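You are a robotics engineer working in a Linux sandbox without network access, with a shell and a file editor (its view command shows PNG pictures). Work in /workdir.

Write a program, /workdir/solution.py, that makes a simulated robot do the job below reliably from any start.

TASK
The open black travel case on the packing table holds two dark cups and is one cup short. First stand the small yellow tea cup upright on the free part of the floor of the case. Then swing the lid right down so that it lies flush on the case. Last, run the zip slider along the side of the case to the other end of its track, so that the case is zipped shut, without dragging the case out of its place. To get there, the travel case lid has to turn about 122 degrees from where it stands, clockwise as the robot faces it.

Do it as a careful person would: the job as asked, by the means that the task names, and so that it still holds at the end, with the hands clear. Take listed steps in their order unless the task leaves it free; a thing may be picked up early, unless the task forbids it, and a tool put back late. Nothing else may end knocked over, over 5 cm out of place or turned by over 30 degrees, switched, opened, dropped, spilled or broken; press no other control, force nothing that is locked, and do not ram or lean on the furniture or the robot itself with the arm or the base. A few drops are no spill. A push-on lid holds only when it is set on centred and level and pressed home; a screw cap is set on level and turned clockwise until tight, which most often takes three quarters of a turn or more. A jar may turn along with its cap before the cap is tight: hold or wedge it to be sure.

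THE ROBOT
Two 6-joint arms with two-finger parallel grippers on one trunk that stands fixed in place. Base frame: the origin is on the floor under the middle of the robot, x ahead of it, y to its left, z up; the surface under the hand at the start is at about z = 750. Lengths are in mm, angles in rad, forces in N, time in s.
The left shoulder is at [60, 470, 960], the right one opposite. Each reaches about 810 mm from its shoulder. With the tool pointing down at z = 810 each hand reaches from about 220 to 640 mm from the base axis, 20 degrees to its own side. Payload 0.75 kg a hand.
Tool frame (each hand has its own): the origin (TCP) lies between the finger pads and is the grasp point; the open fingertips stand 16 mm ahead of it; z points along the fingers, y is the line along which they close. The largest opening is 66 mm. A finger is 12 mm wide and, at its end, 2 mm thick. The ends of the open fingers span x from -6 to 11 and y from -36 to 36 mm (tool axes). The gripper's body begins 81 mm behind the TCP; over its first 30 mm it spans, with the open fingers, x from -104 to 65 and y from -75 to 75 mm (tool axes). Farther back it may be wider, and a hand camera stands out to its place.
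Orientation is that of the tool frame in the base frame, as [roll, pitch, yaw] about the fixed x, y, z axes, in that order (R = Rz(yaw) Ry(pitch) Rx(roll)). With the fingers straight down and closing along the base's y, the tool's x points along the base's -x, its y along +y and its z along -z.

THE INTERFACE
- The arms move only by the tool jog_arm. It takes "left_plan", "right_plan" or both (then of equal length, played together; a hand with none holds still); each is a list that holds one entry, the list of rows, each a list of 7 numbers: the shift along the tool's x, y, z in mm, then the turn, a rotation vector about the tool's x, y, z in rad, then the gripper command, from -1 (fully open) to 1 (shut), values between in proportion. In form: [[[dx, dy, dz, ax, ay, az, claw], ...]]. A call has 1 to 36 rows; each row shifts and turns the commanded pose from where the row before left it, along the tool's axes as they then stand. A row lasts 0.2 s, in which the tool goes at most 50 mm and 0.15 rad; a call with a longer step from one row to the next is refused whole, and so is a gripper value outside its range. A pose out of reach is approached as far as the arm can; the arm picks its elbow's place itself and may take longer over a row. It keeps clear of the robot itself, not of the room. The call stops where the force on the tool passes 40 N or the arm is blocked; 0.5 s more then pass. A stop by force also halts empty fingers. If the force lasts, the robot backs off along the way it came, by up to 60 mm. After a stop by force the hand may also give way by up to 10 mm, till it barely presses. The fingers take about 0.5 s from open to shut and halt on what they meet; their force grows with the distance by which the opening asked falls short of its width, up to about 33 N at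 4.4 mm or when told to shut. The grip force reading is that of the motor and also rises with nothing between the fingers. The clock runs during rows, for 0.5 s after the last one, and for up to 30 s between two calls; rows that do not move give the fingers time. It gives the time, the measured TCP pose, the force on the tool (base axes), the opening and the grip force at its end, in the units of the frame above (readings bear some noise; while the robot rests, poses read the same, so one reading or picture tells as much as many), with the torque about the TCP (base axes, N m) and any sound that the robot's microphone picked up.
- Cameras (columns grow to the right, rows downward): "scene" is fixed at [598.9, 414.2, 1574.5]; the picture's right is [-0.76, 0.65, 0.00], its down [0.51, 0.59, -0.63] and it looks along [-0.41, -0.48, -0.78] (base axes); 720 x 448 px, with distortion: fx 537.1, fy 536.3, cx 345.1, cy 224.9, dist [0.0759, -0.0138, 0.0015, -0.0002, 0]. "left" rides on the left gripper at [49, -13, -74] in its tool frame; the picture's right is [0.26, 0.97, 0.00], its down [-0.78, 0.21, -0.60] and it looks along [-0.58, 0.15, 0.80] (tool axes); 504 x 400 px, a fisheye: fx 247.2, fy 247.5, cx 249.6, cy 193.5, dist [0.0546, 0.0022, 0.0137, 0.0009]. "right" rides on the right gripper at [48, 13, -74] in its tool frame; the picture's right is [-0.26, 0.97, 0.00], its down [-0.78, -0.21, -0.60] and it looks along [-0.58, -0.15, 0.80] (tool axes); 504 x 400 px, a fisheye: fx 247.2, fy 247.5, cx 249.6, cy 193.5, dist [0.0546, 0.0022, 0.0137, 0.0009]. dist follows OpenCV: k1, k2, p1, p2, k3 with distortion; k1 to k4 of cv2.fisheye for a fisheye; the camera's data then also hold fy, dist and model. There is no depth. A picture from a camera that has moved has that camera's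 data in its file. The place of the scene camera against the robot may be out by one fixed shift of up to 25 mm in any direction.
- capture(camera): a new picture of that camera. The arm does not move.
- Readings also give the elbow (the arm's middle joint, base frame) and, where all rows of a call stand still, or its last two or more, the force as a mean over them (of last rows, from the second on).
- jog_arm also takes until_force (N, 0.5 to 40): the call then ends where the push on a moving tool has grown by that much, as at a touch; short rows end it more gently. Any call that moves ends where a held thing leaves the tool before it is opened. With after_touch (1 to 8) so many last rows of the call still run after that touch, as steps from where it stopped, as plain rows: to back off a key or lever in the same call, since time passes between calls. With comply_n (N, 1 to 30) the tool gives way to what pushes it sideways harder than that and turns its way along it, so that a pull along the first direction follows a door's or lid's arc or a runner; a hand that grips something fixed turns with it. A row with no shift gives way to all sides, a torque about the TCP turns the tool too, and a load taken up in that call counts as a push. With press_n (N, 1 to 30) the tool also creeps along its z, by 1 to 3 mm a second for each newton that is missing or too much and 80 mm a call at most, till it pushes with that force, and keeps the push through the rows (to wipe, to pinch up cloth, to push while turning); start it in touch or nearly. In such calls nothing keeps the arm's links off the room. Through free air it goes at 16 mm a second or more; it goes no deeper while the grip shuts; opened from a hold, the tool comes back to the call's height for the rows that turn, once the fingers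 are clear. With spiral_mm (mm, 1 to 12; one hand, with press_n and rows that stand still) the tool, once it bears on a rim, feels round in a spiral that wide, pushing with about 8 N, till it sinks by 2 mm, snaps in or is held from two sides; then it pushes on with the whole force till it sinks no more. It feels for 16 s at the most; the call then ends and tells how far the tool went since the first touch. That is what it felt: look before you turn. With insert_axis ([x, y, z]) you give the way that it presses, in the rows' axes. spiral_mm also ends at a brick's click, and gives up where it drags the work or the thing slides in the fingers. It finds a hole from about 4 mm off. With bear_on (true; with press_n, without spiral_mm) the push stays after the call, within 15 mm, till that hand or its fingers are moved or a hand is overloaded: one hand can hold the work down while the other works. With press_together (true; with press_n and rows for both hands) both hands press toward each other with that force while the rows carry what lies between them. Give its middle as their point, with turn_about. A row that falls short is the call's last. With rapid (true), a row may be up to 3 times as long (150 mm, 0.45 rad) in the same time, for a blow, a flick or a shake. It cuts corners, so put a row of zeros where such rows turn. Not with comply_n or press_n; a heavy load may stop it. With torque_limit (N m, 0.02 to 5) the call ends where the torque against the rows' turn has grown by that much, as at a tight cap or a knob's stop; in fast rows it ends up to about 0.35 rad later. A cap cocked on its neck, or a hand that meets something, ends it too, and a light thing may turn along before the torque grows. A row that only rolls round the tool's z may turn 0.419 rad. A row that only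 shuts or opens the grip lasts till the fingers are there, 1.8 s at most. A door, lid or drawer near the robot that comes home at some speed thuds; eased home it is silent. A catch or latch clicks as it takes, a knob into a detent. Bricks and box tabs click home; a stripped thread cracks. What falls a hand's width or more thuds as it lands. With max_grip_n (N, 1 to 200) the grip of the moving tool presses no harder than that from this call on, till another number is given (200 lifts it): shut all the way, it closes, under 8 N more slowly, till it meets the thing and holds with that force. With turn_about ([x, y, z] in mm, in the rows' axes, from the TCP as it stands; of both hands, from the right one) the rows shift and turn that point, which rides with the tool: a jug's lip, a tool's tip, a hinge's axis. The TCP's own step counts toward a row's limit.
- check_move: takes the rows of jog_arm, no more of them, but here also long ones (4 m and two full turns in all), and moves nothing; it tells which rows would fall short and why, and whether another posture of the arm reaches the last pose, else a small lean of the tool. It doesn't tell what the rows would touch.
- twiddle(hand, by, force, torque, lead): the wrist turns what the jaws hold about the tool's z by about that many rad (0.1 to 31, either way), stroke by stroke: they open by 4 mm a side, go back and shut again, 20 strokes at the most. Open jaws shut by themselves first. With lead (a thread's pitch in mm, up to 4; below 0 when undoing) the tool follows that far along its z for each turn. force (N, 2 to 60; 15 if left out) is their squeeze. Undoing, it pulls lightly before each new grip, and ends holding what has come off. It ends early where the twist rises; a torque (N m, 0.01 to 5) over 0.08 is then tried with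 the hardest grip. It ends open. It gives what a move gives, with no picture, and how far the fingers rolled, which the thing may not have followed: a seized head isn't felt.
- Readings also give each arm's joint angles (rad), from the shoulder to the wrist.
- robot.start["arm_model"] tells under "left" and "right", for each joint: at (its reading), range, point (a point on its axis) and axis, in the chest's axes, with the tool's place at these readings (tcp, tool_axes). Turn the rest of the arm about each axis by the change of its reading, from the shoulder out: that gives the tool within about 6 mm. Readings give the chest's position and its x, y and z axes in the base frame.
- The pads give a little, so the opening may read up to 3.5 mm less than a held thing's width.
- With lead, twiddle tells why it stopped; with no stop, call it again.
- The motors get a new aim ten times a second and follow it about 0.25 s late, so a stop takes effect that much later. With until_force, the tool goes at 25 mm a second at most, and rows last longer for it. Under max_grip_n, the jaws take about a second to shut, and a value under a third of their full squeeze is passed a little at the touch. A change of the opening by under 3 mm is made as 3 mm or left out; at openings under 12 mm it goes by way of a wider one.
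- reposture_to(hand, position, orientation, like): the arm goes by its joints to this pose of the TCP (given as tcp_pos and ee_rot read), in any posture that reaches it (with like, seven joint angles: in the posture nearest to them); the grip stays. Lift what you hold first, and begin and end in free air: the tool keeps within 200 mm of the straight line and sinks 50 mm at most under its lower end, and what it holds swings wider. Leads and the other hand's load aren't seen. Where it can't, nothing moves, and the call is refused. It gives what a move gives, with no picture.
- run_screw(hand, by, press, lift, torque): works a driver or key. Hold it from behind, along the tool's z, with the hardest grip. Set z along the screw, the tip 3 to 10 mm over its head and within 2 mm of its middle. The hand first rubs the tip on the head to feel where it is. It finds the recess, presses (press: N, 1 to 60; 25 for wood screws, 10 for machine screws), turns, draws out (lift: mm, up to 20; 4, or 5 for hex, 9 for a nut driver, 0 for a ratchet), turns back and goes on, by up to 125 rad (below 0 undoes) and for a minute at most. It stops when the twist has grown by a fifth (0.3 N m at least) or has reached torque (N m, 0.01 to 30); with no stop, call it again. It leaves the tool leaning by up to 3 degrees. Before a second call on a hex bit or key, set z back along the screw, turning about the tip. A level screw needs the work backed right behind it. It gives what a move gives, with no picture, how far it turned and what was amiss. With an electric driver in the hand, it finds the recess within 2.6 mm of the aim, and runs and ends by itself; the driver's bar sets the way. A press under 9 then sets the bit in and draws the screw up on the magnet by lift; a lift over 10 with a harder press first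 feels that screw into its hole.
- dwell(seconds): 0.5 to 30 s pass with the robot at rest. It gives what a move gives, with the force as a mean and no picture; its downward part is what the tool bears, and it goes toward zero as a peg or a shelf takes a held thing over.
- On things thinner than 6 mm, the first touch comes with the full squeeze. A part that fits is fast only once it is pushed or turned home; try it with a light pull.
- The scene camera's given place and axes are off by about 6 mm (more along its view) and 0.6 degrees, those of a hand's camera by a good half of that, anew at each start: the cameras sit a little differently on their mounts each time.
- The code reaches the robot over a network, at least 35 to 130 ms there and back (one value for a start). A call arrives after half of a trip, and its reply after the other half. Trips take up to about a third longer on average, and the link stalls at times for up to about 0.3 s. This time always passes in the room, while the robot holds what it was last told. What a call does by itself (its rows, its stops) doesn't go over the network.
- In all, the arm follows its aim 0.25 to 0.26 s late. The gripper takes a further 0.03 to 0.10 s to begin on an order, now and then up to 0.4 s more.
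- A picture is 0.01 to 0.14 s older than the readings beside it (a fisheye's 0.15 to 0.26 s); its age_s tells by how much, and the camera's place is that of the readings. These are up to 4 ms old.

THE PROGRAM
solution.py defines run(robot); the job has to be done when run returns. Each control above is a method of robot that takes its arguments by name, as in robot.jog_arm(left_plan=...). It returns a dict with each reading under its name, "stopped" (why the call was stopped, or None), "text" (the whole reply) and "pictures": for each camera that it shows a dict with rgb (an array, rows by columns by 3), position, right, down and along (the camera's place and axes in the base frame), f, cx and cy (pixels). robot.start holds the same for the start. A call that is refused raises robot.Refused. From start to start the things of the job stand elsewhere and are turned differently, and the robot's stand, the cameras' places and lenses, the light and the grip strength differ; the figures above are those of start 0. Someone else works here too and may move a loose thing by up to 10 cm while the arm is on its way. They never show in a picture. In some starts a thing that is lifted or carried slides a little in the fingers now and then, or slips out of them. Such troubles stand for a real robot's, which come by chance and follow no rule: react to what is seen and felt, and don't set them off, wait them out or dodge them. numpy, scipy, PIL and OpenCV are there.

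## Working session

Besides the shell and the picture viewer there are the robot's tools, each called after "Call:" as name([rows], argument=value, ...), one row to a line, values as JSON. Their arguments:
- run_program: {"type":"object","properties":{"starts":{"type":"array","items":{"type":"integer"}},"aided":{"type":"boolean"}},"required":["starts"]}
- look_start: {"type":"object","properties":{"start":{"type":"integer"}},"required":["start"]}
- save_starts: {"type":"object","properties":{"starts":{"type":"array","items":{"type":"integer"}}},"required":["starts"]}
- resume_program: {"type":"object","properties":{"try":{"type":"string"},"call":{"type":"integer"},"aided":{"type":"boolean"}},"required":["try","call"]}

Start 0 reads:
clock: 0.0
left_tcp_pos: [264.8, 117.3, 1100.1]
left_ee_rot: [3.133, -0.007, 3.141]
left_force: [-0.1, 1.5, -0.7]
left_wrist_torque: [-0.03, -0.05, -0.02]
left_opening: 65.9
left_finger_force: 0.2
left_joint angles: [1.044, 0.192, 0.0, 1.19, 0.002, 1.772, 1.044]
left_elbow: [118.0, 370.0, 1242.9]
right_tcp_pos: [278.0, -81.8, 1099.5]
right_ee_rot: [-3.131, -0.005, -3.142]
right_force: [-0.1, 0.0, 0.8]
right_wrist_torque: [0.03, 0.02, 0.06]
right_opening: 65.9
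right_finger_force: 0.2
right_joint angles: [1.059, 0.346, 0.0, 0.965, 0.0, 1.843, 1.058]
right_elbow: [137.1, -332.9, 1222.2]
chest position: [0.1, 0.1, 960.0]
chest axes: [[1.0, 0.0, 0.0], [0.0, 1.0, 0.0], [0.0, 0.0, 1.0]]
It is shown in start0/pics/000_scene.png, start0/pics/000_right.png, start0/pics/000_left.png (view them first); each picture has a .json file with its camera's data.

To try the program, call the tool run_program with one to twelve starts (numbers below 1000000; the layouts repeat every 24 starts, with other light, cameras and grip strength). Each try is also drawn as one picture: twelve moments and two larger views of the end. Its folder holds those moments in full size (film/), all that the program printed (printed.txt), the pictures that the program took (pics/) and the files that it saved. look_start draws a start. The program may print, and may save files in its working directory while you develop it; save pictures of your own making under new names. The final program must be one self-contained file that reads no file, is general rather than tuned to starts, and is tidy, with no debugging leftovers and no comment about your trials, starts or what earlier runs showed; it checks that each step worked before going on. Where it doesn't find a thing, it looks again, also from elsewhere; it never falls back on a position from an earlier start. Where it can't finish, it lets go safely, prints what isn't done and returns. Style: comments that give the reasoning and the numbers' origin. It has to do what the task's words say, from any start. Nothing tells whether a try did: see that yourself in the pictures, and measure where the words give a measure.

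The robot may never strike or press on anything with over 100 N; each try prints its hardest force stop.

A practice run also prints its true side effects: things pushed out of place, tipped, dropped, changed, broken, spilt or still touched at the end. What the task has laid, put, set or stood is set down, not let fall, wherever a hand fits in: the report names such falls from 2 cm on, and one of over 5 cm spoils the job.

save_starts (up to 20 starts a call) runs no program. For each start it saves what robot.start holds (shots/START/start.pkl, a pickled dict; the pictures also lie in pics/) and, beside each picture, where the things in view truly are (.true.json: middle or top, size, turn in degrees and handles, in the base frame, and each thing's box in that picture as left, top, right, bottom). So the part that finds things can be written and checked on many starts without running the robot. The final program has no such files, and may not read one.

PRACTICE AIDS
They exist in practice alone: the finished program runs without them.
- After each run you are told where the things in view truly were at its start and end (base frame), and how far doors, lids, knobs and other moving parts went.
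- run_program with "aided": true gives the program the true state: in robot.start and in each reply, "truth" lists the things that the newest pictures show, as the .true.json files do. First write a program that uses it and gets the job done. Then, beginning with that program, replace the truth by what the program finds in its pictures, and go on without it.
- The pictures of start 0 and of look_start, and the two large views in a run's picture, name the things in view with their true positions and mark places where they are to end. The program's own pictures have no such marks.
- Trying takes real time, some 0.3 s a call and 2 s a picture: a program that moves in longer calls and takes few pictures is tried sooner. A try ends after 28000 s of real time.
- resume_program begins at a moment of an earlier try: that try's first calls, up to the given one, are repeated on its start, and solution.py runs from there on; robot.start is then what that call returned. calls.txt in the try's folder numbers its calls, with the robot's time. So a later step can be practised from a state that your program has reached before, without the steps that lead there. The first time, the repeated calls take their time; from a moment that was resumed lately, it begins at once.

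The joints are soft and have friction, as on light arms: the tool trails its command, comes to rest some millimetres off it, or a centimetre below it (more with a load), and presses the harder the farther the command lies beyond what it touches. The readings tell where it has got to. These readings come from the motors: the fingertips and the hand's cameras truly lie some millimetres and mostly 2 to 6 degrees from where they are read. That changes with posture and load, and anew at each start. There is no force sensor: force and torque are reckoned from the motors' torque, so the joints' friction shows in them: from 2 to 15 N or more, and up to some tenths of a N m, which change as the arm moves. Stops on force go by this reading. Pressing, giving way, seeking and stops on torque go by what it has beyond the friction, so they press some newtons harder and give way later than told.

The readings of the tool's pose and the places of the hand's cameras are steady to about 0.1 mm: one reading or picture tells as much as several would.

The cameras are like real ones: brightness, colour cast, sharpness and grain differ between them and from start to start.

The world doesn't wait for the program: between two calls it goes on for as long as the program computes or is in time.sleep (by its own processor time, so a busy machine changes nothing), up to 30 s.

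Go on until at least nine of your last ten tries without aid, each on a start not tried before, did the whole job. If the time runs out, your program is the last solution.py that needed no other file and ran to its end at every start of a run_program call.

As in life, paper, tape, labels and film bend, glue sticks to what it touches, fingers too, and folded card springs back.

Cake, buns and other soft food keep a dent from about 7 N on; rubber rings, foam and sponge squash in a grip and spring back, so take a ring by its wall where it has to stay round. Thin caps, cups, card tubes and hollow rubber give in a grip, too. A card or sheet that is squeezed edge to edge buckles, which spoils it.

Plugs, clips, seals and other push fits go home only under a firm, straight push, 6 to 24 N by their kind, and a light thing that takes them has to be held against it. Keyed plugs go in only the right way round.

```bash
cd /workdir; ls -laR . | head -50; cat start0/pics/*.json; nproc; free -g; python3 -c "import cv2, scipy, numpy; print(cv2.__version__, scipy.__version__, numpy.__version__)"
```

```text
.:
total 16
drwxr-xr-x  4 agent agent 4096 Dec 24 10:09 .
drwxr-xr-x 22 root  root  4096 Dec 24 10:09 ..
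drwxr-xr-x  2 agent agent 4096 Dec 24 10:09 pics
drwxr-xr-x  3 agent agent 4096 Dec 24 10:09 start0

./pics:
total 8
drwxr-xr-x 2 agent agent 4096 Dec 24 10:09 .
drwxr-xr-x 4 agent agent 4096 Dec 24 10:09 ..

./start0:
total 12
drwxr-xr-x 3 agent agent 4096 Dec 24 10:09 .
drwxr-xr-x 4 agent agent 4096 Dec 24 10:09 ..
drwxr-xr-x 2 agent agent 4096 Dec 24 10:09 pics

./start0/pics:
total 1132
drwxr-xr-x 2 agent agent   4096 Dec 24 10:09 .
drwxr-xr-x 3 agent agent   4096 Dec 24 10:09 ..
-rw-r--r-- 1 agent agent    269 Jan  1  1970 000_left.json
-rw-r--r-- 1 agent agent 321098 Jan  1  1970 000_left.png
-rw-r--r-- 1 agent agent    271 Jan  1  1970 000_right.json
-rw-r--r-- 1 agent agent 256800 Jan  1  1970 000_right.png
-rw-r--r-- 1 agent agent    274 Jan  1  1970 000_scene.json
-rw-r--r-- 1 agent agent 553651 Jan  1  1970 000_scene.png
{"position": [215.7, 104.2, 1174.8], "right": [-0.2585, 0.966, 0.0092], "down": [0.7795, 0.2028, 0.5926], "along": [0.5706, 0.1604, -0.8055], "f": 247.2, "cx": 249.6, "cy": 193.5, "fy": 247.5, "dist": [0.0546, 0.0022, 0.0137, 0.0009], "model": "fisheye", "age_s": 0.25}{"position": [229.6, -67.3, 1173.5], "right": [0.2538, 0.9672, -0.0123], "down": [0.7797, -0.197, 0.5944], "along": [0.5725, -0.1604, -0.804], "f": 247.2, "cx": 249.6, "cy": 193.5, "fy": 247.5, "dist": [0.0546, 0.0022, 0.0137, 0.0009], "model": "fisheye", "age_s": 0.201}{"position": [598.9, 414.2, 1574.5], "right": [-0.7581, 0.6521, 0.0], "down": [0.5079, 0.5905, -0.6272], "along": [-0.409, -0.4755, -0.7789], "f": 537.1, "cx": 345.1, "cy": 224.9, "fy": 536.3, "dist": [0.0759, -0.0138, 0.0015, -0.0002, 0], "model": "radial", "age_s": 0.024}2
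               total        used        free      shared  buff/cache   available
Mem:               3           0           3           0           0           3
Swap:              0           0           0
4.12.0 1.16.1 2.3.5
```

View /workdir/start0/pics/000_scene.png

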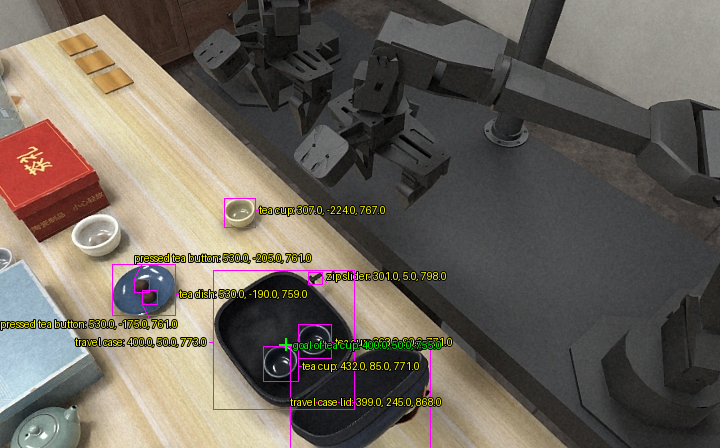

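View /workdir/start0/pics/000_right.png

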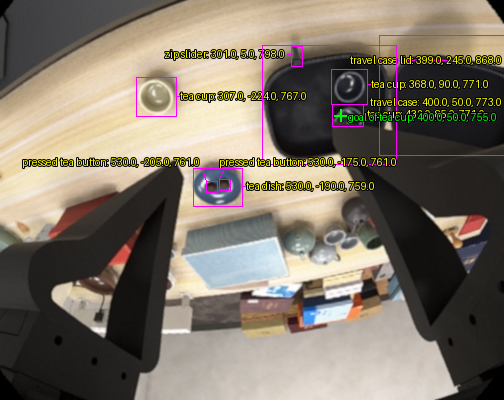

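View /workdir/start0/pics/000_left.png

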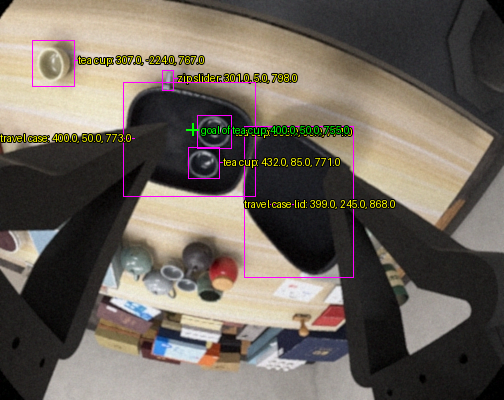

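Call:
save_starts(starts=[0,1,2,3,4,5,6,7,8,9,10,11])

```text
shots/0: start.pkl, pics/000_scene.true.json, pics/000_right.true.json, pics/000_left.true.json
shots/1: start.pkl, pics/000_scene.true.json, pics/000_right.true.json, pics/000_left.true.json
shots/2: start.pkl, pics/000_scene.true.json, pics/000_right.true.json, pics/000_left.true.json
shots/3: start.pkl, pics/000_scene.true.json, pics/000_right.true.json, pics/000_left.true.json
shots/4: start.pkl, pics/000_scene.true.json, pics/000_right.true.json, pics/000_left.true.json
shots/5: start.pkl, pics/000_scene.true.json, pics/000_right.true.json, pics/000_left.true.json
shots/6: start.pkl, pics/000_scene.true.json, pics/000_right.true.json, pics/000_left.true.json
shots/7: start.pkl, pics/000_scene.true.json, pics/000_right.true.json, pics/000_left.true.json
shots/8: start.pkl, pics/000_scene.true.json, pics/000_right.true.json, pics/000_left.true.json
shots/9: start.pkl, pics/000_scene.true.json, pics/000_right.true.json, pics/000_left.true.json
shots/10: start.pkl, pics/000_scene.true.json, pics/000_right.true.json, pics/000_left.true.json
shots/11: start.pkl, pics/000_scene.true.json, pics/000_right.true.json, pics/000_left.true.json
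```

```bash
cd /workdir; ls -R shots | head -40; cat shots/0/pics/*scene*.true.json
```

```text
shots:
0
1
10
11
2
3
4
5
6
7
8
9

shots/0:
pics
start.pkl

shots/0/pics:
000_left.json
000_left.png
000_left.true.json
000_right.json
000_right.png
000_right.true.json
000_scene.json
000_scene.png
000_scene.true.json

shots/1:
pics
start.pkl

shots/1/pics:
000_left.json
000_left.png
000_left.true.json
000_right.json
000_right.png
000_right.true.json
{"time_s": 0.0, "things": [{"name": "tea cup", "centre": [307.0, -224.0, 767.0], "size": [60.0, 60.0, 34.0], "yaw": 27.0, "tilt": 0, "foot_top_z": [750.0, 784.0], "box": [224, 198, 255, 227]}, {"name": "travel case", "top": [400.0, 50.0, 755.0], "size": [120.0, 150.0], "yaw": 1.0}, {"name": "travel case lid", "centre": [399.0, 245.0, 868.0], "handles": [[400.0, 288.0, 967.0]], "moves": "turns", "axis": [-1.0, 0.0, 0.0], "pivot": [400.0, 158.0, 797.0], "now": 125.0, "shut_open": [0.0, 125.0], "box": [290, 345, 430, 455]}, {"name": "zip slider", "centre": [301.0, 5.0, 798.0], "handles": [[292.0, 5.0, 797.0]], "moves": "slides", "axis": [0.0, -1.0, 0.0], "now": 95.0, "shut_open": [0.0, 95.0], "box": [308, 272, 322, 284]}, {"name": "tea cup", "centre": [368.0, 90.0, 771.0], "size": [54.0, 54.0, 31.0], "yaw": 1.0, "tilt": 0, "foot_top_z": [755.0, 786.0], "box": [298, 324, 331, 358]}, {"name": "travel case", "centre": [400.0, 50.0, 773.0], "size": [179.0, 215.0, 46.0], "yaw": 0.0, "tilt": 0, "foot_top_z": [750.0, 796.0], "box": [213, 270, 354, 409]}, {"name": "tea cup", "centre": [432.0, 85.0, 771.0], "size": [54.0, 54.0, 31.0], "yaw": 1.0, "tilt": 0, "foot_top_z": [755.0, 786.0], "box": [263, 346, 298, 381]}, {"name": "pressed tea button", "centre": [530.0, -175.0, 761.0], "size": [25.0, 25.0, 14.0], "yaw": -90.0, "tilt": 0, "foot_top_z":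 [754.0, 768.0], "box": [142, 290, 157, 304]}, {"name": "tea dish", "centre": [530.0, -190.0, 759.0], "size": [104.0, 104.0, 18.0], "yaw": -90.0, "tilt": 0, "foot_top_z": [750.0, 768.0], "box": [112, 264, 175, 315]}, {"name": "pressed tea button", "centre": [530.0, -205.0, 761.0], "size": [25.0, 25.0, 14.0], "yaw": -90.0, "tilt": 0, "foot_top_z": [754.0, 768.0], "box": [134, 279, 149, 292]}]}
```

Call:
save_starts(starts=[12,13,14,15,16,17,18,19,20,21,22,23])

```text
shots/12: start.pkl, pics/000_scene.true.json, pics/000_right.true.json, pics/000_left.true.json
shots/13: start.pkl, pics/000_scene.true.json, pics/000_right.true.json, pics/000_left.true.json
shots/14: start.pkl, pics/000_scene.true.json, pics/000_right.true.json, pics/000_left.true.json
shots/15: start.pkl, pics/000_scene.true.json, pics/000_right.true.json, pics/000_left.true.json
shots/16: start.pkl, pics/000_scene.true.json, pics/000_right.true.json, pics/000_left.true.json
shots/17: start.pkl, pics/000_scene.true.json, pics/000_right.true.json, pics/000_left.true.json
shots/18: start.pkl, pics/000_scene.true.json, pics/000_right.true.json, pics/000_left.true.json
shots/19: start.pkl, pics/000_scene.true.json, pics/000_right.true.json, pics/000_left.true.json
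shots/20: start.pkl, pics/000_scene.true.json, pics/000_right.true.json, pics/000_left.true.json
shots/21: start.pkl, pics/000_scene.true.json, pics/000_right.true.json, pics/000_left.true.json
shots/22: start.pkl, pics/000_scene.true.json, pics/000_right.true.json, pics/000_left.true.json
shots/23: start.pkl, pics/000_scene.true.json, pics/000_right.true.json, pics/000_left.true.json
```

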